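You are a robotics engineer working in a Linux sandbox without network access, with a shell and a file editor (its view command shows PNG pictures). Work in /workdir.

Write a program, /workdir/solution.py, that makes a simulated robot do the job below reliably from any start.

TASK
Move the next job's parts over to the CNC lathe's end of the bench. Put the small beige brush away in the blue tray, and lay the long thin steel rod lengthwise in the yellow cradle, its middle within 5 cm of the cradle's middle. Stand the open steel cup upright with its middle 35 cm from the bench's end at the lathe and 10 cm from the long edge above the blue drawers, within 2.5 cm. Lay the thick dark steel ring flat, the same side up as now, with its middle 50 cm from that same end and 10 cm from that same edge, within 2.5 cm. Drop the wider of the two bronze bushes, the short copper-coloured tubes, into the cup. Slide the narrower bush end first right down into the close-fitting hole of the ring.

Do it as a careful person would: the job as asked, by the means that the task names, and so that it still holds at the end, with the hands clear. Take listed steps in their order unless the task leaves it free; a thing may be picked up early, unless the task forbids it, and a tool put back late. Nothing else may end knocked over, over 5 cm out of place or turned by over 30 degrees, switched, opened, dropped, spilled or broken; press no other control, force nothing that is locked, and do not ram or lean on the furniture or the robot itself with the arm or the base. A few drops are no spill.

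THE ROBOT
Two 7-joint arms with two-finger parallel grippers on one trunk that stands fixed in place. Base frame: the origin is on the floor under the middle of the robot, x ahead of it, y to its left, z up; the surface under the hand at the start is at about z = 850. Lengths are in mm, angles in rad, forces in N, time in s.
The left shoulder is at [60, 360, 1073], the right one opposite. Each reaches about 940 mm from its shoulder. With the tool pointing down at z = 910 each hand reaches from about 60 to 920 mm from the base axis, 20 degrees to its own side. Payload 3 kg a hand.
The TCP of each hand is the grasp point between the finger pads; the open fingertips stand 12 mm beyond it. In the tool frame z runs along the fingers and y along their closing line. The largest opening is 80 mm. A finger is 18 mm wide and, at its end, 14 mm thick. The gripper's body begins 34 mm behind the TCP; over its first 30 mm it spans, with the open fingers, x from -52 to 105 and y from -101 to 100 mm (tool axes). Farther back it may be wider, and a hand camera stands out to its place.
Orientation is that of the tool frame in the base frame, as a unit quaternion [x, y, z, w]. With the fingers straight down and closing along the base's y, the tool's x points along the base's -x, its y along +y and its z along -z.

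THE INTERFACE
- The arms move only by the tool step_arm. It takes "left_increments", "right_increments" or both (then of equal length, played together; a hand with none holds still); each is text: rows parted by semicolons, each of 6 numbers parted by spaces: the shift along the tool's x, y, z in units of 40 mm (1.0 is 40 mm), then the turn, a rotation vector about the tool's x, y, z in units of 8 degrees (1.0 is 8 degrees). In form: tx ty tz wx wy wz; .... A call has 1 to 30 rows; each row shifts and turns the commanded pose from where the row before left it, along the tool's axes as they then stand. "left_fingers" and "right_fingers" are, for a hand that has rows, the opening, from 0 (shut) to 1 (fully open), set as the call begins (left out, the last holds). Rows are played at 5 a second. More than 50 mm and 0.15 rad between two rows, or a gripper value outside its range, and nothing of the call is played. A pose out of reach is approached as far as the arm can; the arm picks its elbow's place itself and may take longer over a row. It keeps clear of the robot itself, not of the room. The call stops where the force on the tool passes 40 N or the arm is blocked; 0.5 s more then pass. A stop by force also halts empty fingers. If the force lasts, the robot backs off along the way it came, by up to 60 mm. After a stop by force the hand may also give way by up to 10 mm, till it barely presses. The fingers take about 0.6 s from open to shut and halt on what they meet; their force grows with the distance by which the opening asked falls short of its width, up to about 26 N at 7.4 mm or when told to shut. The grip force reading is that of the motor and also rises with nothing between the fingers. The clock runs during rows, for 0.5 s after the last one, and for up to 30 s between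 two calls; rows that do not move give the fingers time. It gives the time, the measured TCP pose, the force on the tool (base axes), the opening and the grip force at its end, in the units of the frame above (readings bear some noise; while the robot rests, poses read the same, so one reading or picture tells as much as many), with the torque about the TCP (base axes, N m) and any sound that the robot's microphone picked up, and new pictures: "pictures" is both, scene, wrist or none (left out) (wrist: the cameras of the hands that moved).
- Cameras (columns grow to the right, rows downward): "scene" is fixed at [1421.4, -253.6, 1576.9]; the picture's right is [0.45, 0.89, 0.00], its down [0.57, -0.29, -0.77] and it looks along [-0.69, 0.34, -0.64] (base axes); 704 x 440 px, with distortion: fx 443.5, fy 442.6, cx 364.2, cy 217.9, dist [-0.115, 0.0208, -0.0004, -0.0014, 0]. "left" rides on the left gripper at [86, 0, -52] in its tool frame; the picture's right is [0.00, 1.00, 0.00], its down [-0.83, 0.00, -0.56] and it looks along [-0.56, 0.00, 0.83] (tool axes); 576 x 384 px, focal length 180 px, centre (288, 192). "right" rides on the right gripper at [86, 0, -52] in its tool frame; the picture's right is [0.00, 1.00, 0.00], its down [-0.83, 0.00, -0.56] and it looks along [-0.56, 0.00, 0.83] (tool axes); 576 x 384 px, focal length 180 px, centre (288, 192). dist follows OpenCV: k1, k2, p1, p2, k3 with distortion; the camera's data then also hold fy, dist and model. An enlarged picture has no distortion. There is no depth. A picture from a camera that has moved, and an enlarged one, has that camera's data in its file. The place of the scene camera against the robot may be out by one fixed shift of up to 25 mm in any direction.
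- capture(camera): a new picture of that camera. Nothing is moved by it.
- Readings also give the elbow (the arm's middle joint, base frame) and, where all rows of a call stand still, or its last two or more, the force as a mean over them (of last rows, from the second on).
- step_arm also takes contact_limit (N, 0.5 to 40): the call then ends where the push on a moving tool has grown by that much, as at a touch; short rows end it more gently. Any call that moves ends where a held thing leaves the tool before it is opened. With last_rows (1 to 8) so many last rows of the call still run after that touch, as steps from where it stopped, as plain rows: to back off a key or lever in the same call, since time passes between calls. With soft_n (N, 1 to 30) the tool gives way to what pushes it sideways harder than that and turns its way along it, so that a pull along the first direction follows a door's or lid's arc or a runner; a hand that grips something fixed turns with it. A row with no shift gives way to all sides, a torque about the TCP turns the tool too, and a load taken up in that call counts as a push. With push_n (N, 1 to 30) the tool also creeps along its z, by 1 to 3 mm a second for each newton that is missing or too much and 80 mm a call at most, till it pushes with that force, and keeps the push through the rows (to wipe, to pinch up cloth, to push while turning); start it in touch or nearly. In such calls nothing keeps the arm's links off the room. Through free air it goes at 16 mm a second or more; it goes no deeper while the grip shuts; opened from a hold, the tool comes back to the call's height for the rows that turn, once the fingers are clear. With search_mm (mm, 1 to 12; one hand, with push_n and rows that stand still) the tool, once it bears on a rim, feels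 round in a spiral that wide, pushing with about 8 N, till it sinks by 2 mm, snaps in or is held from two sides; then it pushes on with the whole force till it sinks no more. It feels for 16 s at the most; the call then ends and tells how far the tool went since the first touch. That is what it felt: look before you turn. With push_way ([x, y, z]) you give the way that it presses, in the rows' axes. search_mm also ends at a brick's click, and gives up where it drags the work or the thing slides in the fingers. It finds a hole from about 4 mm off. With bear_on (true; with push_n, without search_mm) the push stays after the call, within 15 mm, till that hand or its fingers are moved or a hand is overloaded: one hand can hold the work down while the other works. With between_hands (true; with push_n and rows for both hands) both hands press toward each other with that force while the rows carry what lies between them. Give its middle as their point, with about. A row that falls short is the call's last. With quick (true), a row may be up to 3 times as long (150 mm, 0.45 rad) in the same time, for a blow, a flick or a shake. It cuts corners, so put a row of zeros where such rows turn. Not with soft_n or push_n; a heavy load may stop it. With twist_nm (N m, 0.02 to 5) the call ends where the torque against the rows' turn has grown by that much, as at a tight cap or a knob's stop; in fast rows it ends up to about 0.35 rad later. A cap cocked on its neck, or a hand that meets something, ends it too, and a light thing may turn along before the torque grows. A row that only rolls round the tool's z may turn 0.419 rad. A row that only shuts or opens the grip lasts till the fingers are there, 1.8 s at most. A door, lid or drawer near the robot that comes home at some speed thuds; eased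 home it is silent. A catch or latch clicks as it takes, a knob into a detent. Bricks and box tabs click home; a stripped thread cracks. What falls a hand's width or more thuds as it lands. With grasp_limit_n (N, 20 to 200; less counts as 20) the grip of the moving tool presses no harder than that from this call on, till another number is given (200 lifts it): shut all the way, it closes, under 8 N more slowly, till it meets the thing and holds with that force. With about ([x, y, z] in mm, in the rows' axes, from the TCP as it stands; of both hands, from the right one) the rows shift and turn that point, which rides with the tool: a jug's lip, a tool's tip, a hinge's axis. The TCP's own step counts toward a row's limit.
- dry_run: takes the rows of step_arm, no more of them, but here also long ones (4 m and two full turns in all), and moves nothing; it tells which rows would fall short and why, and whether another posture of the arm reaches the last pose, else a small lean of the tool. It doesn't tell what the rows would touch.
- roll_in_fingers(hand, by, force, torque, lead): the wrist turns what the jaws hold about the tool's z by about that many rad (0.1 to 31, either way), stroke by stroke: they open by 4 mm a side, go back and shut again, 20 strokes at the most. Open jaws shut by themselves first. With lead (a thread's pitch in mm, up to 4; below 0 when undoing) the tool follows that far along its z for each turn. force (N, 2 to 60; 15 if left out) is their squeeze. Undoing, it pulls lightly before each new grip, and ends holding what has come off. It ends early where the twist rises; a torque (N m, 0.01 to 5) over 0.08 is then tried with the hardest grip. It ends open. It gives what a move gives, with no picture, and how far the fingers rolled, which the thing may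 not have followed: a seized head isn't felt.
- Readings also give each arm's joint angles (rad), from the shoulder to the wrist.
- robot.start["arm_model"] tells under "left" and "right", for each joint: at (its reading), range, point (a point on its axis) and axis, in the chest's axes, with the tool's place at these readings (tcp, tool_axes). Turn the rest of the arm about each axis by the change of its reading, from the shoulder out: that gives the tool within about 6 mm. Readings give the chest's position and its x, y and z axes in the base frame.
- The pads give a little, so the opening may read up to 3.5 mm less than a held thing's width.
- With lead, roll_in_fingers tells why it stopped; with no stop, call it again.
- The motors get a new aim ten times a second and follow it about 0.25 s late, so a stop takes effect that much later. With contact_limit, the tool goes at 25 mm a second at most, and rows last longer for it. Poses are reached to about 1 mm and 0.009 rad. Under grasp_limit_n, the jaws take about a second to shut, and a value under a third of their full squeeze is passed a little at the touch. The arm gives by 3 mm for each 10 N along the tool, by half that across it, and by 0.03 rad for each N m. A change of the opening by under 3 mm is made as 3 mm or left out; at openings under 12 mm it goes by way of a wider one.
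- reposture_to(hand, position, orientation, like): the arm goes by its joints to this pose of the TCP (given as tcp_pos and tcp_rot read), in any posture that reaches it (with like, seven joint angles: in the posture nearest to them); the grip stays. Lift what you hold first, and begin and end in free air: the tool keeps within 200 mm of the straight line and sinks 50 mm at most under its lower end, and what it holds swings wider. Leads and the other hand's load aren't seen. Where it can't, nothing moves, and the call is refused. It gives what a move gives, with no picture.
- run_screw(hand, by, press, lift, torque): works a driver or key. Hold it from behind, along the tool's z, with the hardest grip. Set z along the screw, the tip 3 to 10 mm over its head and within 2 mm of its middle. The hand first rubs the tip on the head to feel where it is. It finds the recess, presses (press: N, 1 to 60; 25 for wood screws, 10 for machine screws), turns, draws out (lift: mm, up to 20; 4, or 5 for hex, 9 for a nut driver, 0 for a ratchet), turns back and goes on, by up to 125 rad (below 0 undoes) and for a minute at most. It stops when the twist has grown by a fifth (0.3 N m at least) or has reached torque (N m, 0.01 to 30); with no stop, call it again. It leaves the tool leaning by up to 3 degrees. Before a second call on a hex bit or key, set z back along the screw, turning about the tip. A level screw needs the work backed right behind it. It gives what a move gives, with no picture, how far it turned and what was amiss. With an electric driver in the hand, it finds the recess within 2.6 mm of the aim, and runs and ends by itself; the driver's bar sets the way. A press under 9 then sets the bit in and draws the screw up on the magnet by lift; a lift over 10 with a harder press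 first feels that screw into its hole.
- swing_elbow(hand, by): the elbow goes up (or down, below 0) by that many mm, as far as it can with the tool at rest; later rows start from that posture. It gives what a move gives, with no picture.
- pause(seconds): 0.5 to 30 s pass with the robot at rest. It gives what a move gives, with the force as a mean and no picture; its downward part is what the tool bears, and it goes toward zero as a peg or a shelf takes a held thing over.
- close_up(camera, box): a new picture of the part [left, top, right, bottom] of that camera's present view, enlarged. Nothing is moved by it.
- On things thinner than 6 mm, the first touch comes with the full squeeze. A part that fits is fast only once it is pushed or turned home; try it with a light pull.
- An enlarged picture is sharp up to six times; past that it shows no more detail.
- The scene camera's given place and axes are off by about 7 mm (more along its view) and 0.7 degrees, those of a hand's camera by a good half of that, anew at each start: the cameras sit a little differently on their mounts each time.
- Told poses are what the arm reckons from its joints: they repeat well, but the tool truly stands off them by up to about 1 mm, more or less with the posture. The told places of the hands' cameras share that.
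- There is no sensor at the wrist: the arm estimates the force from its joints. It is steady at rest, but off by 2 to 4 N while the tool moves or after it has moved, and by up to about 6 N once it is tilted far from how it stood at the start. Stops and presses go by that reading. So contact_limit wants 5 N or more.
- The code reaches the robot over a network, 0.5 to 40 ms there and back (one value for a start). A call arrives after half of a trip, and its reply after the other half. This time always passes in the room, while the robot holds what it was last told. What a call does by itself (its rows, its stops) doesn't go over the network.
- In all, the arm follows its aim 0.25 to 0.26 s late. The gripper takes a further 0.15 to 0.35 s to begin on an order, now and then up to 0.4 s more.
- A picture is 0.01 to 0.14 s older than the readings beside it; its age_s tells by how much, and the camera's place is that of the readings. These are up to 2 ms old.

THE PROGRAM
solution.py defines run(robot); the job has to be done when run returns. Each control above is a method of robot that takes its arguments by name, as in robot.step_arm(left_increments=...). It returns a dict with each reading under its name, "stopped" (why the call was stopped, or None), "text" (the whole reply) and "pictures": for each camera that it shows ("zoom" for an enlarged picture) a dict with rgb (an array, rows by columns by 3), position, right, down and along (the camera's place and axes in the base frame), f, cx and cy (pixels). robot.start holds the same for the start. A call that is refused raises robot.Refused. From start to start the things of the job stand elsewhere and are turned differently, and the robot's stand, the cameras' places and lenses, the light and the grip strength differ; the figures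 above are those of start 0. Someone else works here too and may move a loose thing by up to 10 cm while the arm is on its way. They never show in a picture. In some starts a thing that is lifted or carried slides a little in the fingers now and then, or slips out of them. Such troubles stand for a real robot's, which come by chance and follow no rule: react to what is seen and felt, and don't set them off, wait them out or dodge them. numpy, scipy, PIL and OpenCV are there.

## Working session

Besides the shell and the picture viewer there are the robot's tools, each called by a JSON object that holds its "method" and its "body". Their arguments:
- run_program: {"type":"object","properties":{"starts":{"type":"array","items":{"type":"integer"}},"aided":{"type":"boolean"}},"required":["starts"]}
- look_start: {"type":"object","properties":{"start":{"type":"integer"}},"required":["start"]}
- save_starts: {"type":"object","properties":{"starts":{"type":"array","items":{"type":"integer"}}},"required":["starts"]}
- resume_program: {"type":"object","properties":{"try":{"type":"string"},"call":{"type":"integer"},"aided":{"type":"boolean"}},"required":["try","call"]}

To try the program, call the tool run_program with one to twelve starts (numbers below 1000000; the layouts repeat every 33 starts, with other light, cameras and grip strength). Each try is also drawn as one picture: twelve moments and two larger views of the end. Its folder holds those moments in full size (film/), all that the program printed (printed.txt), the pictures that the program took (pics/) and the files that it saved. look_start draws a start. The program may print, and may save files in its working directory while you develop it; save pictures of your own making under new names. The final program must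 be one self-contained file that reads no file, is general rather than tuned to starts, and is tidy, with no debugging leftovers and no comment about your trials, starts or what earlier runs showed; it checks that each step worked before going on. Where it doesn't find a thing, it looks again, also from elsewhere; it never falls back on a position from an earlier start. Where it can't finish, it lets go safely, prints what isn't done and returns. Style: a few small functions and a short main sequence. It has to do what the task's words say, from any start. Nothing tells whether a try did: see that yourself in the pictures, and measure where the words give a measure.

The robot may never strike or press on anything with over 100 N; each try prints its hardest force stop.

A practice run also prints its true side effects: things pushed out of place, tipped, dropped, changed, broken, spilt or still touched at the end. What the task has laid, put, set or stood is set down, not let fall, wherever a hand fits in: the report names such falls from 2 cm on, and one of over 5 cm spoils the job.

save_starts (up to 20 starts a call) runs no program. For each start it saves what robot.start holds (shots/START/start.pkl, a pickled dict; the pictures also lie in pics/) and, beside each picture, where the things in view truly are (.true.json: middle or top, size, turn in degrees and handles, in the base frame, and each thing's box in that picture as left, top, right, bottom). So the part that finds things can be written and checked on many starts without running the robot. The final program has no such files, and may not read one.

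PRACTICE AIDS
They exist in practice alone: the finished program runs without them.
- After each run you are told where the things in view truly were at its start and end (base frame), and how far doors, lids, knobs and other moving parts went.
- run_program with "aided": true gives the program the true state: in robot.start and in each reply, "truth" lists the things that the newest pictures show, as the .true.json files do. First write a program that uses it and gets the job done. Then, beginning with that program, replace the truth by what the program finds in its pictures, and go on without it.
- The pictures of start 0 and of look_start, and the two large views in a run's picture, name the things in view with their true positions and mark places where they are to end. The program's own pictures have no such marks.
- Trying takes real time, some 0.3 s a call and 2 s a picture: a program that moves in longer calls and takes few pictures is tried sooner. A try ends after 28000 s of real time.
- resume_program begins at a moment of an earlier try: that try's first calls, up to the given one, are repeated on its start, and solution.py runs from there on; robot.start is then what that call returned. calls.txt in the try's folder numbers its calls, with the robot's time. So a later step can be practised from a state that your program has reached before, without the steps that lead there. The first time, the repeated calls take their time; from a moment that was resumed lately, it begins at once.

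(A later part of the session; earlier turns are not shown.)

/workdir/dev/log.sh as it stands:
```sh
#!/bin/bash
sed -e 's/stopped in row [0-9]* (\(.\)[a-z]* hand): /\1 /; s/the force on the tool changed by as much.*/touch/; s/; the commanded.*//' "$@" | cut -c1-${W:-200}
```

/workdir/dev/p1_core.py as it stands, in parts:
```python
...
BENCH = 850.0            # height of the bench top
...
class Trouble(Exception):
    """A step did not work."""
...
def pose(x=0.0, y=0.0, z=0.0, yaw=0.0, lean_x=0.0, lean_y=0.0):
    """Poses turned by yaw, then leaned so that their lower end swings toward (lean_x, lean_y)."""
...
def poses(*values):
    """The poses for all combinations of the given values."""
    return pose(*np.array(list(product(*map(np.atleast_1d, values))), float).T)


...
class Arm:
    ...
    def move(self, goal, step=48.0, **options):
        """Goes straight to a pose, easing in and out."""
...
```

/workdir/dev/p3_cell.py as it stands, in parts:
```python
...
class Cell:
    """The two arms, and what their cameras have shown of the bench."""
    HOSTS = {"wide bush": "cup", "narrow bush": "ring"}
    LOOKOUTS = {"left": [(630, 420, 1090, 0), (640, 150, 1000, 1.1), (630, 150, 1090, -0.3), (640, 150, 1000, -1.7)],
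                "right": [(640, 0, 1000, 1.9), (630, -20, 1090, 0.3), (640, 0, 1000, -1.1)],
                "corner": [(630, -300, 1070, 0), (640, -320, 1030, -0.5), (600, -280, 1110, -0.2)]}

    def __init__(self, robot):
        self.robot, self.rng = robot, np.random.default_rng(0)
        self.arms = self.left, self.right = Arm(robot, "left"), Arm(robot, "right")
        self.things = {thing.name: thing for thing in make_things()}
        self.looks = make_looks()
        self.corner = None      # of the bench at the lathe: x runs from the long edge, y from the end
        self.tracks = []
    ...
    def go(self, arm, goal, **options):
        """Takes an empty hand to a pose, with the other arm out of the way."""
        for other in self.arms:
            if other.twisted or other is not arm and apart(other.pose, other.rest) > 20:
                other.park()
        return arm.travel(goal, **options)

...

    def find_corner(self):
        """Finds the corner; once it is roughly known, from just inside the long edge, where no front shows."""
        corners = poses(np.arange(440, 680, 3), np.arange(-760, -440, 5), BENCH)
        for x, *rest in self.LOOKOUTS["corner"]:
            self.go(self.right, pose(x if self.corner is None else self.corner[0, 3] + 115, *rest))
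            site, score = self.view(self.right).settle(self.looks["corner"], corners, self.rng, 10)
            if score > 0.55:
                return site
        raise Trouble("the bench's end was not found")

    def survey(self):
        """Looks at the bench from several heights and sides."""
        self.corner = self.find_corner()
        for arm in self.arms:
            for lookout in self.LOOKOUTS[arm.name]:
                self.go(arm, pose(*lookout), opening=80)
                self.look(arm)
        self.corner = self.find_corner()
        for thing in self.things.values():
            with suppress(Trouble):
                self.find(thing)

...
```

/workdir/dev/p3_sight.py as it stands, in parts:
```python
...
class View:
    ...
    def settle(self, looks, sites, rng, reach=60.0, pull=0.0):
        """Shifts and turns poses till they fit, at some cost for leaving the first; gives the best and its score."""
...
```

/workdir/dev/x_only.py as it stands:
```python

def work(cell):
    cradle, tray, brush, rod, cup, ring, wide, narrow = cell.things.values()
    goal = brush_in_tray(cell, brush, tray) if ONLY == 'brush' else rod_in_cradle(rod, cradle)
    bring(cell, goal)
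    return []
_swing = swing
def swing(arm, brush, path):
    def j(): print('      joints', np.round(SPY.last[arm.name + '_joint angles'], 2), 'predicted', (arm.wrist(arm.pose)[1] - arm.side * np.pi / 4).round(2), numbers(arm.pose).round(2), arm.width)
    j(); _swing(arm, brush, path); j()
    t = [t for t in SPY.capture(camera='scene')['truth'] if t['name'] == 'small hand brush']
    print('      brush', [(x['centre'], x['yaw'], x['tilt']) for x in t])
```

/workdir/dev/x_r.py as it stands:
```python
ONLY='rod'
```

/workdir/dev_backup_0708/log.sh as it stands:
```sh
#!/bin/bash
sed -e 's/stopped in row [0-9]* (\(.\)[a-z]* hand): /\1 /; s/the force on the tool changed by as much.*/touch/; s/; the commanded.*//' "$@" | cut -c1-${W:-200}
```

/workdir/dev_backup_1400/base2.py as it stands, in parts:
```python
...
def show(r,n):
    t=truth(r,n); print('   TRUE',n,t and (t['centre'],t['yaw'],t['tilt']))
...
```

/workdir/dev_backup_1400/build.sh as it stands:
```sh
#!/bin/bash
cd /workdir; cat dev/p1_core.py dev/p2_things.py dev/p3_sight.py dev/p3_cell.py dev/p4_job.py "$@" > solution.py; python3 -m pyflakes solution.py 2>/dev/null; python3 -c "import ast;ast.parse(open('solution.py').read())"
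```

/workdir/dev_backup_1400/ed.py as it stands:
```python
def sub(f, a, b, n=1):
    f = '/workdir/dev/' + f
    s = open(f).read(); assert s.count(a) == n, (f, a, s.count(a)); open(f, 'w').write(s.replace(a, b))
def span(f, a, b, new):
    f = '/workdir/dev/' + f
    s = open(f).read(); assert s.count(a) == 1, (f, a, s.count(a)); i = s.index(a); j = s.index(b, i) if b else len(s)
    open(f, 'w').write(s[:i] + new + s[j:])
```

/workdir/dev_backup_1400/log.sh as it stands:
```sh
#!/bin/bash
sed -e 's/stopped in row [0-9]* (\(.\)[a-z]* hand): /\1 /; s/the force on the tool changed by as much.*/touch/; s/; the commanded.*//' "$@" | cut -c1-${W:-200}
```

View /workdir/runs/035_start198/pics/004_right.png

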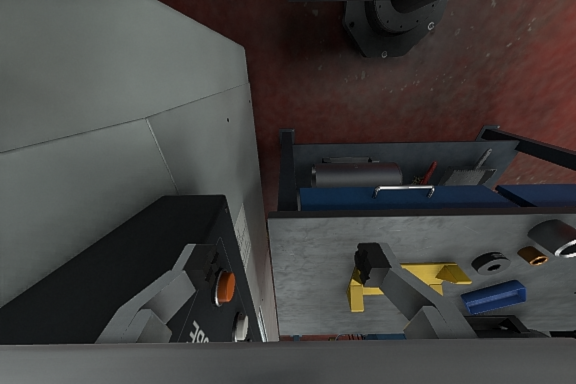

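```bash
cd /workdir; export OMP_NUM_THREADS=1 OPENBLAS_NUM_THREADS=1; cat > /tmp/e.py <<'EOF'
import sys; sys.path.insert(0,'/workdir/dev')
from ed import *
sub('p3_cell.py','''"corner": [(630, -300, 1070, 0), (640, -320, 1030, -0.5), (600, -280, 1110, -0.2)]}''','''"corner": [(-300, 1070, 0), (-290, 1080, 0.1), (-310, 1030, -0.5), (-280, 1110, -0.2)]}''')
span('p3_cell.py','    def find_corner(self):','        for arm in self.arms:\n            for lookout','''    def find_corner(self):
        """Finds the corner, in the end from just inside the long edge, where the bench's front does not show."""
        corners = poses(np.arange(440, 680, 3), np.arange(-760, -440, 5), BENCH)
        edge = 525 if self.corner is None else self.corner[0, 3]
        for lookout in self.LOOKOUTS["corner"] * 2:
            self.go(self.right, pose(edge + 115, *lookout))
            view = self.view(self.right)
            site, score = view.settle(self.looks["corner"], corners, self.rng, 10)
            if score > 0.55 and 12 < view.camera[0, 3] - site[0, 3] < 60:
                return site
            edge = site[0, 3] if score > 0.55 else edge
        raise Trouble("the bench's end was not found")

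    def survey(self):
        """Looks at the bench from several heights and sides. A hand that starts beside the lathe first leaves it."""
        if self.right.pose[1, 3] < -350:
            self.right.move(pose(y=-330 - self.right.pose[1, 3]) @ self.right.pose)
        self.corner = self.find_corner()
''')
EOF
python3 /tmp/e.py; dev/build.sh dev/hooks.py dev/x_r.py dev/x_only.py; sed -n 26,36p runs/027_start176/log.txt | cut -c1-200; sed -n 86,93p runs/027_start176/calls.txt
```

```text
    [77] look l HELD [ 0.3  0.  -0.8] tilt 1 w 17.6
      [79] stop [677.2, 33.1, 864.6] [-1.1, 1.1, -0.1] 17.6 stopped in row 16 (left hand): the force on the tool changed by as much as was asked; the commanded pose now l
      [80] stop [676.5, 32.6, 864.8] [1.0, -0.9, -2.8] 17.6 stopped in row 4 (left hand): the force on the tool changed by as much as was asked; the commanded pose now li
    [84] look l ROD 0.65 [-0.3  0.5  0.   0. ]
rod right direct [676.22  32.41 864.    -0.26  -0.    -0.  ] [-28.     0.    14.     3.14  -0.    -0.  ]
    [88] look r ROD 0.54 [ 4.1 -1.4  0.   0. ]
    [90] look r ROD 0.48 [ 9.3 -0.2  0.   0. ]
cup right direct [563.69 167.95 890.5    0.26  -0.    -0.  ] [ 0.   0.  40.5  0.  -0.  -0. ]
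    [93] look r CUP 0.61 [0.8 0.3 0. ]
    [95] look r CUP 0.63 [1.  0.4 0. ]
    [102] look r HELD [-0.8 -0.8  0.9] tilt 0 w 68.3
86 198.1 s reposture_to
87 202.2 s step_arm
88 202.2 s capture
89 206.7 s step_arm
90 206.7 s capture
91 212.0 s step_arm
92 214.1 s step_arm
93 214.1 s capture
```

{"method": "resume_program", "body": {"try": "027_start176", "call": 90, "aided": true}}

```text
start 176: the program ran to its end; ended at 356 s after 64 calls; force stops 0; side effects: none; picture: runs/036_start176/film.png
truly, at the start (base frame, mm): small hand brush middle [790.0, -200.0, 877.0], turned 0.0 degrees; bush tray top [940.0, 254.0, 854.0], turned 127.0 degrees; long drift middle [709.0, 402.0, 858.0], turned -179.0 degrees; yellow cradle seat top [790.0, -200.0, 877.0], turned -90.0 degrees; steel housing middle [564.0, 167.0, 880.0], turned 93.0 degrees; bench front strip top [645.0, 100.0, 850.0], turned -90.0 degrees; ring gauge middle [584.0, -128.0, 862.0], turned 90.0 degrees; large bronze bush middle [692.0, 222.0, 867.0], turned 50.0 degrees; small bronze bush middle [636.0, 132.0, 867.0], turned -5.0 degrees; ring gauge bore top [584.0, -128.0, 850.0], turned 90.0 degrees; yellow cradle middle [790.0, -200.0, 881.0], turned -90.0 degrees; work light switch middle [610.0, -607.0, 1208.0], turned to 30.0 degrees (shut -30.0, open 30.0); lathe emergency stop middle [440.0, -595.0, 1205.0], slid to 0.0 (shut 0.0, open 7.0); turret index button middle [600.0, -612.0, 1078.0], slid to -0.0 (shut 0.0, open 4.0); spindle jog button middle [500.0, -612.0, 1078.0], slid to -0.0 (shut 0.0, open 4.0); chuck button middle [700.0, -612.0, 1078.0], slid to -0.0 (shut 0.0, open 4.0)
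truly, at the end (base frame, mm): small hand brush middle [930.0, 266.0, 871.0], turned -17.0 degrees; bush tray top [940.0, 254.0, 854.0], turned 127.0 degrees; long drift middle [790.0, -204.0, 868.0], turned -90.0 degrees; yellow cradle seat top [790.0, -200.0, 877.0], turned -90.0 degrees; steel housing middle [564.0, 167.0, 880.0], turned 93.0 degrees; bench front strip top [645.0, 100.0, 850.0], turned -90.0 degrees; ring gauge middle [584.0, -128.0, 862.0], turned 90.0 degrees; large bronze bush middle [692.0, 222.0, 867.0], turned 50.0 degrees; small bronze bush middle [636.0, 132.0, 867.0], turned -5.0 degrees; ring gauge bore top [584.0, -128.0, 850.0], turned 90.0 degrees; lube button middle [400.0, -612.0, 1078.0], slid to -0.0 (shut 0.0, open 4.0); lathe emergency stop middle [440.0, -595.0, 1205.0], slid to 0.0 (shut 0.0, open 7.0); spindle jog button middle [500.0, -612.0, 1078.0], slid to -0.0 (shut 0.0, open 4.0); turret index button middle [600.0, -612.0, 1078.0], slid to -0.0 (shut 0.0, open 4.0); work light switch middle [610.0, -607.0, 1208.0], turned to 30.0 degrees (shut -30.0, open 30.0); chuck button middle [700.0, -612.0, 1078.0], slid to -0.0 (shut 0.0, open 4.0)
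truly, parts that move: work light switch turns from -30 (shut) to 30 (open) degrees: 30 at the start, 30 to 30 on the way, 30 at the end; lathe emergency stop slides from 0 (shut) to 7 (open) mm: 0 at the start, 0 to 0 on the way, 0 at the end; turret index button slides from 0 (shut) to 4 (open) mm: -0 at the start, -0 to -0 on the way, -0 at the end; spindle jog button slides from 0 (shut) to 4 (open) mm: -0 at the start, -0 to -0 on the way, -0 at the end; chuck button slides from 0 (shut) to 4 (open) mm: -0 at the start, -0 to -0 on the way, -0 at the end; right bench drawer slides from 0 (shut) to 400 (open) mm: 0 at the start, 0 to 0 on the way, 0 at the end; lube button slides from 0 (shut) to 4 (open) mm: -0 at the start, -0 to -0 on the way, -0 at the end; kitchen scale tare button slides from 0 (shut) to 2 (open) mm: -0 at the start, -0 to -0 on the way, -0 at the end
```

```bash
cd /workdir; W=200 dev/log.sh runs/036_start176/log.txt;  sed -n 20,27p runs/027_start176/log.txt | cut -c1-200
```

```text
corner [ 521.632 -595.725   -0.008] (522.0, -600.0)
    [7] look l 
    [9] look l 
    [11] look l 
    [13] look l 
    [17] look r 
    [19] look r 
    [21] look r 
corner [ 520.222 -593.124   -0.003] (522.0, -600.0)
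rod left relay drag [671.6   15.44 864.    -0.26  -0.    -0.  ] [15.    0.   14.    3.14 -0.   -0.  ]
    [27] look l ROD 0.53 [5.1 0.7 0.  0. ]
    [29] look l ROD 0.58 [0.7 0.4 0.  0. ]
    [37] look l ROD 0.59 [-1.  -0.6  0.  -0. ]
rod right direct None [684.18  35.06 864.    -0.26  -0.    -0.  ] [-28.     0.    14.     3.14  -0.    -0.  ]
    [41] look r ROD 0.54 [-0.8 -1.7  0.  -0. ]
    [43] look r ROD 0.52 [-0.9 -1.4  0.  -0. ]
    [52] look r CRAD 0.76 [-5.8 -0.1  0.   3.1] | HELD [-2.5  0.1 -0.6] tilt 0 w 17.6
    [58] look r ROD 0.58 [-4.2  0.   0.  -0. ]
END {'brush': ([930.0, 266.0, 871.0], -17.0, 0), 'tray': ([940.0, 254.0, 854.0], 127.0, None), 'rod': ([790.0, -204.0, 868.0], -90.0, 0), 'cup': ([564.0, 167.0, 880.0], 93.0, 0), 'strip': ([645.0, 100
real 293 cpu 20
    [56] look l TRAY 0.83 [-0.9  1.3  0.  -0. ] | HELD [ 0.4  0.  -1.1] tilt 1 w 35.6
      [58] stop [915.1, 271.0, 882.0] [-0.2, -0.1, 0.2] 35.6 stopped in row 16 (left hand): the force on the tool changed by as much as was asked; the commanded pose now l
    [63] look l BRUS 0.73 [ 0.4  0.   0.  -0. ]
rod left relay [734.91 401.34 864.    -0.    -0.    -0.  ] [-28.     0.    14.     3.14  -0.    -0.  ]
    [66] look l ROD 0.58 [-0.5  1.3  0.  -0. ]
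    [68] look l ROD 0.6 [-1.   0.8  0.  -0. ]
    [77] look l HELD [ 0.3  0.  -0.8] tilt 1 w 17.6
      [79] stop [677.2, 33.1, 864.6] [-1.1, 1.1, -0.1] 17.6 stopped in row 16 (left hand): the force on the tool changed by as much as was asked; the commanded pose now l
```

```bash
cd /workdir; ls; ls dev; cat dev/build.sh; wc -l dev/p*.py; cat dev/p1_core.py
```

```text
dev
dev_backup_0708
dev_backup_1400
pics
runs
shots
solution.py
start0
base.py
base2.py
build.sh
camstat.py
colours.py
corner_test.py
crop.py
crop2.py
data.py
e1.py
e2.py
e3.py
e4.py
ed.py
errs.py
ev.py
false_tip.py
final_candidate1.py
fuzz_plan.py
fuzz_tip.py
hand.py
hooks.py
lib.py
log.sh
m1.png
m2.png
mont.py
oracle.pkl
oracle.py
p1_core.py
p2_things.py
p3_cell.py
p3_sight.py
p3_truth.py
p4_job.py
plan_test.py
rect.py
replay.py
route_test.py
slips.py
stance_test.py
str_test.py
survey_test.py
tab.py
wb_test.py
x_b.py
x_corner.py
x_data.py
x_drop.py
x_ins.py
x_ins2.py
x_ins3.py
x_only.py
x_probe.py
x_r.py
x_roll.py
x_tip.py
x_true.py
#!/bin/bash
cd /workdir; cat dev/p1_core.py dev/p2_things.py dev/p3_sight.py dev/p3_cell.py dev/p4_job.py "$@" > solution.py; python3 -m pyflakes solution.py 2>/dev/null; python3 -c "import ast;ast.parse(open('solution.py').read())"
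  189 dev/p1_core.py
  288 dev/p2_things.py
  214 dev/p3_cell.py
  255 dev/p3_sight.py
   48 dev/p3_truth.py
  337 dev/p4_job.py
   26 dev/plan_test.py
 1357 total
"""Moves the next job's parts to the lathe's end of the bench.

Lengths are in mm, angles in rad. A pose is a 4 x 4 matrix in the base frame. A hand's pose is
that of its TCP with z up from the fingers and x away from its camera.
"""
from contextlib import suppress
from dataclasses import dataclass, field, replace
from itertools import product

import cv2
import numpy as np
from scipy.ndimage import gaussian_filter1d
from scipy.optimize import least_squares
from scipy.sparse.csgraph import dijkstra
from scipy.spatial import KDTree
from scipy.spatial.transform import Rotation

BENCH = 850.0            # height of the bench top
HOVER = 980.0            # height of an empty hand that travels
FLIP = np.array([-1.0, 1.0, -1.0])      # from a hand's axes to its tool's axes
HAND_CAMERA = np.array([-86.0, 0.0, 52.0, 1.0])     # its place in the hand's frame


class Trouble(Exception):
    """A step did not work."""


# ---------------------------------------------------------------- poses

def pose(x=0.0, y=0.0, z=0.0, yaw=0.0, lean_x=0.0, lean_y=0.0):
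    """Poses turned by yaw, then leaned so that their lower end swings toward (lean_x, lean_y)."""
    x, y, z, yaw, lean_x, lean_y = np.broadcast_arrays(x, y, z, yaw, lean_x, lean_y)
    zero = np.zeros(x.size)
    turn = (Rotation.from_rotvec(np.c_[lean_y.ravel(), -lean_x.ravel(), zero])
            * Rotation.from_rotvec(np.c_[zero, zero, yaw.ravel()]))
    out = np.tile(np.eye(4), (x.size, 1, 1))
    out[:, :3, :3], out[:, :3, 3] = turn.as_matrix(), np.c_[x.ravel(), y.ravel(), z.ravel()]
    return out.reshape(x.shape + (4, 4))


def poses(*values):
    """The poses for all combinations of the given values."""
    return pose(*np.array(list(product(*map(np.atleast_1d, values))), float).T)


def numbers(p):
    """The six numbers that pose() takes."""
    swing = -p[..., :2, 2]
    size = np.linalg.norm(swing, axis=-1, keepdims=True)
    lean = swing * np.arctan2(size, p[..., 2, 2:3]) / np.maximum(size, 1e-9)
    yaw = np.arctan2(p[..., 1, 0] - p[..., 0, 1], p[..., 0, 0] + p[..., 1, 1])
    return np.concatenate([p[..., :3, 3], yaw[..., None], lean], -1)


def apply(p, points):
    return points @ np.swapaxes(p[..., :3, :3], -1, -2) + p[..., None, :3, 3]


def raised(p, by):
    return pose(z=by) @ p


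def apart(p, q):
    """The distance of two poses along the bench."""
    return np.linalg.norm(p[..., :2, 3] - q[..., :2, 3], axis=-1)


def wrap(angle):
    return (angle + np.pi) % (2 * np.pi) - np.pi


def ramp(value, low, high):
    return np.clip((value - low) / (high - low), 0, 1)


def grid(*values):
    return np.array(list(product(*map(np.atleast_1d, values))), float)


# ---------------------------------------------------------------- arms

class Arm:
    """One arm: its last readings, its reach and its moves."""
    UPPER_ARM, FOREARM, FOREARM_KINK, WRIST_UP, WRIST_BACK = 326.5, 392.5, 0.21, 207.0, 88.0
    ELBOW_UP = [0, -0.9, 0, 2.6, 0, 1.4, 0]

    def __init__(self, robot, name):
        self.robot, self.name = robot, name
        self.side = 1 if name == "left" else -1
        self.shoulder = np.add(robot.start["chest position"], robot.start["arm_model"][name]["point"][0])
        self.rest = pose(340, self.side * 360, 1130)
        self.camera_error, self.tints = np.zeros(6), []
        self.gripped = None     # the width of what the fingers have shut on
        self.read(robot.start)

    def read(self, reply):
        self.pose = pose(*reply[self.name + "_tcp_pos"])
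        self.pose[:3, :3] = Rotation.from_quat(reply[self.name + "_tcp_rot"]).as_matrix() * FLIP
        self.width = reply[self.name + "_grip_width"]
        self.twisted = np.abs(reply[self.name + "_joint angles"])[[0, 2, 4]].max() > 1.2

    def to_wrist(self, p):
        return p[..., :3, 3] + self.WRIST_UP * p[..., :3, 2] - self.shoulder

    def spare_reach(self, p):
        way = self.to_wrist(p)
        up = (way * p[..., :3, 2]).sum(-1)
        out = np.sqrt((way ** 2).sum(-1) - up ** 2)
        return self.UPPER_ARM + self.FOREARM - np.hypot(out - self.WRIST_BACK, up)

    def straightness(self, p):
        """From 0 to 1, how near the hand comes to the line of the forearm, where the wrist would flip."""
        x, y, up = np.moveaxis(self.to_wrist(p), -1, 0)
        out = np.hypot(x, y) - self.WRIST_BACK
        far = np.hypot(out, up)
        cosine = (far ** 2 + self.FOREARM ** 2 - self.UPPER_ARM ** 2) / (2 * far * self.FOREARM)
        forearm = np.arctan2(out, -up) - np.arccos(np.minimum(cosine, 1)) - self.FOREARM_KINK
        lean = -(p[..., 0, 2] * x + p[..., 1, 2] * y) / np.hypot(x, y)
        return ramp(forearm - lean, 0.55, 0)

    def wrist(self, p):
        """The yaw at the middle of the last joint's range, and how far the pose is turned from it."""
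        x, y, _, yaw, lean_x, lean_y = np.moveaxis(numbers(p), -1, 0)
        out = np.arctan2(y - self.shoulder[1], x - self.shoulder[0])
        middle = out - self.side * np.pi / 4 - 0.8 * (lean_y * np.cos(out) - lean_x * np.sin(out))
        return middle, wrap(yaw - middle)

    def play(self, rows, opening=None, **options):
        """Makes one call of step_arm; tells whether it ran to its end."""
        options[self.name + "_increments"] = ";".join(" ".join(f"{v:.5f}" for v in row) for row in rows)
        if opening is not None:
            options[self.name + "_fingers"], self.gripped = opening / 80, None
        try:
            reply = self.robot.step_arm(**options)
        except self.robot.Refused:
            return False
        self.read(reply)
        return not reply["stopped"]

    def move(self, goal, step=48.0, **options):
        """Goes straight to a pose, easing in and out."""
        ends = np.array([self.pose, goal])
        first, last = np.c_[numbers(ends)[:, :3], sum(self.wrist(ends)), numbers(ends)[:, 4:]]
        way = last - first
        count = int(1.5 * max(np.linalg.norm(way[:3]) / step, np.linalg.norm(way[3:]) / 0.13)) + 2
        s = np.linspace(0, 1, count + 1)
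        return self.follow(pose(*(first + np.outer(s * s * (3 - 2 * s), way)).T), **options)

    def follow(self, path, **options):
        """Goes through the poses; tells whether it got to the last one with no stop."""
        steps = np.linalg.inv(path[:-1]) @ path[1:]
        turns = np.degrees(Rotation.from_matrix(steps[:, :3, :3]).as_rotvec())
        rows = np.c_[steps[:, :3, 3] * FLIP / 40, turns * FLIP / 8]
        played = all(self.play(rows[i:i + 30], **options) for i in range(0, len(rows), 30))
        return played and np.linalg.norm(self.pose[:3, 3] - path[-1, :3, 3]) < 12

    def rise(self, height, **options):
        by = height - self.pose[2, 3]
        return by < 3 or self.move(raised(self.pose, by), step=20, **options)

    def travel(self, goal, **options):
        """Takes the empty hand to a pose by a way over everything on the bench."""
        return self.rise(min(HOVER, goal[2, 3])) and self.move(goal, **options)

    def park(self):
        """Takes the empty hand back from the bench, and the arm into its plain posture."""
        self.travel(self.rest)
        with suppress(self.robot.Refused):
            self.read(self.robot.reposture_to(hand=self.name, position=self.rest[:3, 3].tolist(),
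                                              orientation=[0, 1, 0, 0], like=self.ELBOW_UP))

    def grip(self, opening):
        self.play(np.zeros((4, 6)), opening)
        self.gripped = None if opening else self.width

    def holds(self):
        return self.gripped is not None and self.width > max(self.gripped - 5, 4)


def hand_points(opening):
    """Points on the underside of a hand with its fingers at this opening."""
    half = opening / 2
    finger = np.r_[grid([-9, 0, 9], [half, half + 7, half + 14], -12),
                   grid([-10, 10], half + 19, 13), grid([-10, 10], half + 24, 22)]
    body = np.r_[grid([-20, 0, 20], np.linspace(-101, 101, 21), 34), grid([-28, 28], np.linspace(-100, 100, 9), 95)]
    block = grid([29, 40, 52], [-17, 0, 17], 44)
    camera = np.r_[grid(-90, [-22, 0, 22], 46), grid([-106, -72, -50], [-22, 0, 22], 62)]
    return np.r_[finger, finger * [1, -1, 1], body, block, camera]
```

```bash
cd /workdir; cat dev/p2_things.py
```

```text
# ---------------------------------------------------------------- things

@dataclass(eq=False)
class Thing:
    """A thing on the bench. Its own origin is the middle of its foot, its own x its long way."""
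    name: str
    blocks: list                    # what it takes up: x, y, half length, half width, rounding, height
    turns: int = 2                  # in how many turns about z it looks the same
    floor: float = 0.0              # height of the floor on which it bears other things
    width: float = 0.0              # between the shut fingers
    opening: float = 0.0            # of the fingers that go round it
    lift: float = 25.0              # how far it keeps over everything when it is carried
    grasps: list = field(default_factory=list)      # the hand's pose in the thing's frame, and its cost
    pose: np.ndarray = None         # where it was last seen or put
    seen_from: float = np.inf       # how far off the camera was that gave this pose
    lost: bool = True               # whether it has to be looked for
    settled: bool = True            # whether it left the hand as it was meant to
    tipped: int = 0                 # by how many quarter turns it has rolled over
    blocked: list = field(default_factory=list)     # the poses of a hand that have not worked
    track: list = field(default_factory=list)       # its sightings since it last moved

    def turned(self, p):
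        """For each pose, all those that look the same."""
        return p[..., None, :, :] @ pose(yaw=np.arange(self.turns) * 2 * np.pi / self.turns)

    def stance(self):
        return self.name + ("", " on its side", " on its back")[self.tipped]

    def top(self):
        return np.array([[0.0, 0.0, self.blocks[0][5]]])

    def box(self):
        _, _, a, b, _, height = self.blocks[0]
        return grid([-a, a], [-b, b], [0, height])

    def footprint(self):
        _, _, a, b, rounding, _ = self.blocks[0]
        if rounding >= a:
            return circle(a, 0, 24)
        return grid(np.linspace(-a, a, int(a / 4)), [-b, 0, b], 0)


def circle(radius, z, count):
    angle = np.arange(count) * 2 * np.pi / count
    return np.c_[radius * np.cos(angle), radius * np.sin(angle), np.full(count, float(z))]


def grasps(along, across, height, leans, rolls=(0,), lean_cost=0.08):
    """Grasps with the middle of the pads at the given places, leaned by so many degrees."""
    found = []
    for x, y, lean, roll in grid(along, across, leans, rolls):
        hand = pose(x, y, height, 0, np.radians(lean), np.radians(roll)) @ pose(z=3.5)
        lowest = apply(hand, hand_points(40))[:, 2].min()
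        if lowest > -6:
            cost = lean_cost * abs(lean) + abs(roll) + ((x - np.mean(along)) / 30) ** 2
            found.append((raised(hand, max(0, 2 - lowest)), cost))
    return found


def rod_grasps(along, leans=(0,), rolls=(0,)):
    return [(hand @ pose(yaw=yaw), cost) for hand, cost in grasps(along, 0, 8, leans, rolls) for yaw in (0, np.pi)]


def round_thing(name, radius, height, **rest):
    return Thing(name, [(0, 0, radius, radius, radius, height)], turns=24, **rest)


def make_things():
    leans = (0, -8, 8, -16, 16)
    walls = [(0, s * 58.5, 85, 1.5, 0, 30) for s in (-1, 1)] + [(s * 83.5, 0, 1.5, 60, 0, 30) for s in (-1, 1)]
    wedges = [(a * 130, b * y, 20, half, 0, top) for a, b in product((-1, 1), repeat=2)
              for y, half, top in ((54, 31, 28), (64, 21, 45), (74, 11, 62))]
    return [
        Thing("cradle", [(0, 0, 150, 85, 0, 10)] + wedges, floor=10),
        Thing("tray", [(0, 0, 85, 60, 0, 4)] + walls, floor=4),
        Thing("brush", [(0, 0, 47.5, 18, 0, 34)], width=36, opening=56, lift=15,
              grasps=grasps((-26, -13, 0, 13, 26), 0, 22, (0, -12, 12, -22, 22, 30, 38))),
        Thing("rod", [(0, 0, 150, 9, 0, 16)], turns=1, width=17, opening=40, lift=45,
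              grasps=rod_grasps(-28, (0, -14, 14), (0, -7, 7))),
        round_thing("cup", 35, 60, floor=8, width=70, opening=80, lift=40,
                    grasps=grasps(0, 0, 37, leans, lean_cost=0.5)),
        round_thing("ring", 40, 25, width=26, opening=39, grasps=grasps(0, (-26.6, 26.6), 16, leans, lean_cost=0.5)),
        round_thing("wide bush", 20, 35, width=39, opening=58, grasps=grasps(0, 0, 27, leans, lean_cost=0.5)),
        round_thing("narrow bush", 16, 35, width=31.5, opening=50,
                    grasps=grasps(0, 0, 26.5, leans, lean_cost=3) + [(pose(z=41.5), 60)]),
    ]


# ---------------------------------------------------------------- planning

PLACES = {"cup": pose(100, 350), "ring": pose(100, 500)}      # from the long edge and from the lathe's end
RELAY_COST = 10


@dataclass
class Goal:
    """Where a thing is to go."""
    thing: Thing
    sites: callable                 # gives for an arm the poses that will do, with their costs
    reached: callable = None
    host: Thing = None              # what takes the thing up
    deliver: callable = None        # how it gets there, unless it is plainly set down
    first: "Goal" = None            # what has to hold before
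    grasps: list = None             # those that it takes, unless they are the thing's own


def near_parts(points, things):
    """For each part of the things: its top, the sets of points that come near it, and how far beside it they are."""
    flat = points[..., :2].astype(np.float32)
    middles = flat.mean(1)
    spread = np.linalg.norm(flat - middles[:, None], axis=-1).max(initial=0)
    for thing in things:
        for x, y, a, b, rounding, height in thing.blocks:
            block = (thing.pose @ pose(x, y)).astype(np.float32)
            near = np.linalg.norm(middles - block[:2, 3], axis=1) < spread + np.hypot(a, b) + 60
            out = np.abs((flat[near] - block[:2, 3]) @ block[:2, :2]) - np.float32([a, b]) + rounding
            yield block[2, 3] + height, near, np.hypot(*np.maximum(out, 0).transpose(2, 0, 1)) - rounding


def clearance(points, things, floor):
    """For each set of points, how near it comes to those parts of the things that stand over a floor."""
    least = np.full(len(points), 60.0)
    for top, near, beside in near_parts(points, things):
        if top > floor + 1:
            least[near] = np.minimum(least[near], np.maximum(beside, points[near, :, 2] - top).min(1))
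    return least


def climb(points, things):
    """For each set of points, how far it has to rise to get over the things that are under or close beside it."""
    most = np.zeros(len(points))
    for top, near, beside in near_parts(points, things):
        most[near] = np.maximum(most[near], (top - points[near, :, 2] - 2 * np.maximum(beside - 18, 0)).max(1))
    return most


def squeeze(room, least, ample):
    """A cost that grows as room gets short."""
    return np.where(room < least, np.inf, 10 * (np.maximum(ample - room, 0) / (ample - least)) ** 2)


def hover_over(hand):
    return raised(hand, np.maximum(HOVER - hand[..., 2, 3], 60))


def hand_costs(arm, thing, grasp, sites, others):
    """For each site of the thing, the best pose of a hand that has it in this grasp, and its cost."""
    hands = thing.turned(sites) @ grasp
    turn = arm.wrist(hands)[1]
    cost = (squeeze(np.minimum(arm.spare_reach(hands), arm.spare_reach(hover_over(hands)) + 4), 8, 40)
            + squeeze(2.86 - np.abs(turn), 0.15, 0.6) + 0.3 * np.abs(turn - arm.side * np.pi / 4)
            + 20 * arm.straightness(hands) ** 2)
    for blocked in thing.blocked:
        cost += 15 * (np.abs(hands - blocked)[..., :3, :] < [0.4, 0.4, 0.4, 10]).all((-1, -2))
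    able = np.isfinite(cost)
    room = clearance(apply(hands[able], hand_points(thing.opening)), others, sites[:, 2, 3].min())
    cost[able] += squeeze(room, 4, 22)
    best = np.arange(len(sites)), cost.argmin(1)
    return hands[best], cost[best]


def best_moves(arm, goal, fixed, fixed_costs, sites, others):
    """For each site, the best move of one arm between it and one of the fixed sites: cost, grasp, hand."""
    thing, best = goal.thing, [(np.inf, None, None)] * len(sites)
    for grasp, grasp_cost in (goal.grasps or thing.grasps) if len(sites) and len(fixed) else ():
        hands, costs = hand_costs(arm, thing, grasp, fixed, others)
        i = (costs + fixed_costs).argmin()
        if np.isfinite(costs[i]):
            totals = grasp_cost + costs[i] + fixed_costs[i] + hand_costs(arm, thing, grasp, sites, others)[1]
            best = [old if old[0] <= total else (total, grasp, hands[i]) for old, total in zip(best, totals)]
    return best


def with_room(thing, sites, costs, others, least, ample):
    """Those sites that leave room round the thing, the best first, with their costs."""
    room = clearance(apply(sites, thing.footprint()), others, sites[:, 2, 3].min(initial=np.inf))
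    costs = costs + squeeze(room, least, ample)
    order = np.argsort(costs)[:np.isfinite(costs).sum()]
    return sites[order], costs[order]


def free_sites(cell, thing):
    """Places on the bare bench between the arms."""
    yaws = 0 if thing.turns > 2 else np.radians(np.arange(0, 360 // thing.turns, 15))
    sites = poses(cell.corner[0, 3] + np.arange(50, 280, 20), np.arange(-200, 201, 20), BENCH, yaws)
    sites = sites[np.min([apart(sites, cell.corner @ place) for place in PLACES.values()], axis=0) > 110]
    costs = (sites[:, 1, 3] / 150) ** 2 + ((sites[:, 0, 3] - cell.corner[0, 3] - 120) / 100) ** 2
    far = np.max([np.linalg.norm(sites[:, :2, 3] - arm.shoulder[:2], axis=1) for arm in cell.arms], axis=0)
    sites, costs = with_room(thing, sites, costs + squeeze(820 - far, 0, 60), cell.others(thing), 8, 45)
    return sites[:250], costs[:250]


def drag_sites(cell, thing):
    """Places near by with a straight and clear way to them."""
    shifts = grid(range(-90, 91, 15), range(-90, 91, 15), 0)
    sites = pose(*shifts.T) @ thing.pose
    points = apply(thing.pose, thing.footprint())
    swept = np.concatenate([points + part * shifts[:, None] for part in (0.25, 0.5, 0.75)], axis=1)
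    good = (clearance(swept, cell.others(thing), BENCH) > 3) & (sites[:, 0, 3] > cell.corner[0, 3] + 80)
    return sites[good], apart(sites[good], thing.pose) / 50


def aside(cell, thing):
    return Goal(thing, lambda arm: free_sites(cell, thing))


def stage(cell, goal, spots, costs, **rest):
    """A goal on the way to another one: those of the spots from which the thing can get on."""
    thing = goal.thing
    onward = [[move[0] for move in best_moves(arm, goal, *goal.sites(arm), spots, cell.others(thing))]
              for arm in cell.arms]
    costs = costs + np.min(onward, axis=0) + RELAY_COST
    return Goal(thing, lambda arm: with_room(thing, spots, costs, cell.others(thing), 8, 12), **rest)


def best_move(cell, goal):
    """The cost of the best single move to a goal, and that move: arm, grasp, the hand's pose at the thing, goal."""
    options = [(np.inf, None)]
    for arm in cell.arms:
        sites, costs = goal.sites(arm)
        moves = best_moves(arm, goal, goal.thing.pose[None], np.zeros(1), sites, cell.others(goal.thing))
        options += [(cost + extra, (arm, grasp, hand, goal)) for (cost, grasp, hand), extra in zip(moves, costs)]
    return min(options, key=lambda option: option[0])


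def plan(cell, goal):
    """The next move toward a goal, straight there or to a place between the arms; None if there is none."""
    cost, move = best_move(cell, goal)
    if cost > RELAY_COST:
        relay_cost, relay = best_move(cell, stage(cell, goal, *free_sites(cell, goal.thing)))
        return relay if relay_cost < cost else move
    return move


def plan_clearing(cell, goal):
    """The next move of a loose thing that is in the way of a goal, or one that drags the rod into the open."""
    thing = goal.thing
    for other in cell.others(thing):
        if other.grasps and other is not goal.host:
            kept, other.pose = other.pose, None
            helps = plan(cell, goal)
            other.pose = kept
            move = helps and plan(cell, aside(cell, other))
            if move:
                return move
    if thing.name == "rod" and not plan(cell, aside(cell, thing)):
        _, move = best_move(cell, stage(cell, aside(cell, thing), *drag_sites(cell, thing), deliver=drag,
                                        grasps=rod_grasps(range(-135, 50, 15))))
        if move:
            return move
    raise Trouble(f"no hand can bring the {thing.name} to its place")


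def best_landing(cell, arm, grasp, goal):
    """The pose in which the hand sets down what it holds."""
    sites, costs = goal.sites(arm)
    if len(sites):
        hands, hand_cost = hand_costs(arm, goal.thing, grasp, sites, cell.others(goal.thing))
        total = costs + hand_cost + 0.3 * np.abs(arm.wrist(hands)[1] - arm.wrist(arm.pose)[1])
        if np.isfinite(total.min()):
            return hands[total.argmin()]
    raise Trouble(f"the {goal.thing.name} cannot be set down")


def route(cell, arm, thing, grasp, goal):
    """The poses on the bench by which a held thing gets to a goal, round other things rather than over them."""
    ends, size = np.array([arm.pose, goal]), np.array([20, 20, 0.25])
    first, last = numbers(ends @ np.linalg.inv(grasp))
    way = np.r_[last[:2] - first[:2], np.diff(sum(arm.wrist(ends)))] / size
    nodes = np.r_[[np.zeros(3), way], grid(*(np.arange(min(0, w) - 7, max(0, w) + 8) for w in way.round()))]
    x, y, yaw = (first[[0, 1, 3]] + nodes * size).T
    sites = pose(x, y, BENCH, yaw)
    hands = raised(sites @ grasp, 70)
    cost = (1 + (climb(apply(sites, thing.footprint()), cell.others(thing)) / (thing.lift / 2)) ** 3
            + (np.maximum(np.abs(x - cell.corner[0, 3] - 250) - 170, 0) / 12) ** 3
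            + 60 * arm.straightness(hands) ** 3
            + 1000 * ((arm.spare_reach(hands) < 8) | (np.abs(arm.wrist(hands)[1]) > 2.7)))
    graph = KDTree(nodes).sparse_distance_matrix(KDTree(nodes), 1.8, output_type="coo_matrix")
    graph.data *= cost[graph.row] + cost[graph.col]
    onward, path = dijkstra(graph, indices=1, return_predecessors=True)[1], [0]
    while path[-1] != 1:
        path.append(onward[path[-1]])
    run = np.r_[0, np.cumsum(np.linalg.norm(np.diff(nodes[path], axis=0), axis=1) + 0.001)]
    at = np.arange(-2, run[-1] + 2.5, 0.5)
    offsets = np.array([np.interp(at, run, values) for values in nodes[path].T]).T
    x, y, yaw = (first[[0, 1, 3]] + gaussian_filter1d(offsets, 1.5, axis=0, mode="nearest") * size).T
    return pose(x, y, BENCH, yaw, *np.linspace(first[4:], last[4:], len(at)).T)
```

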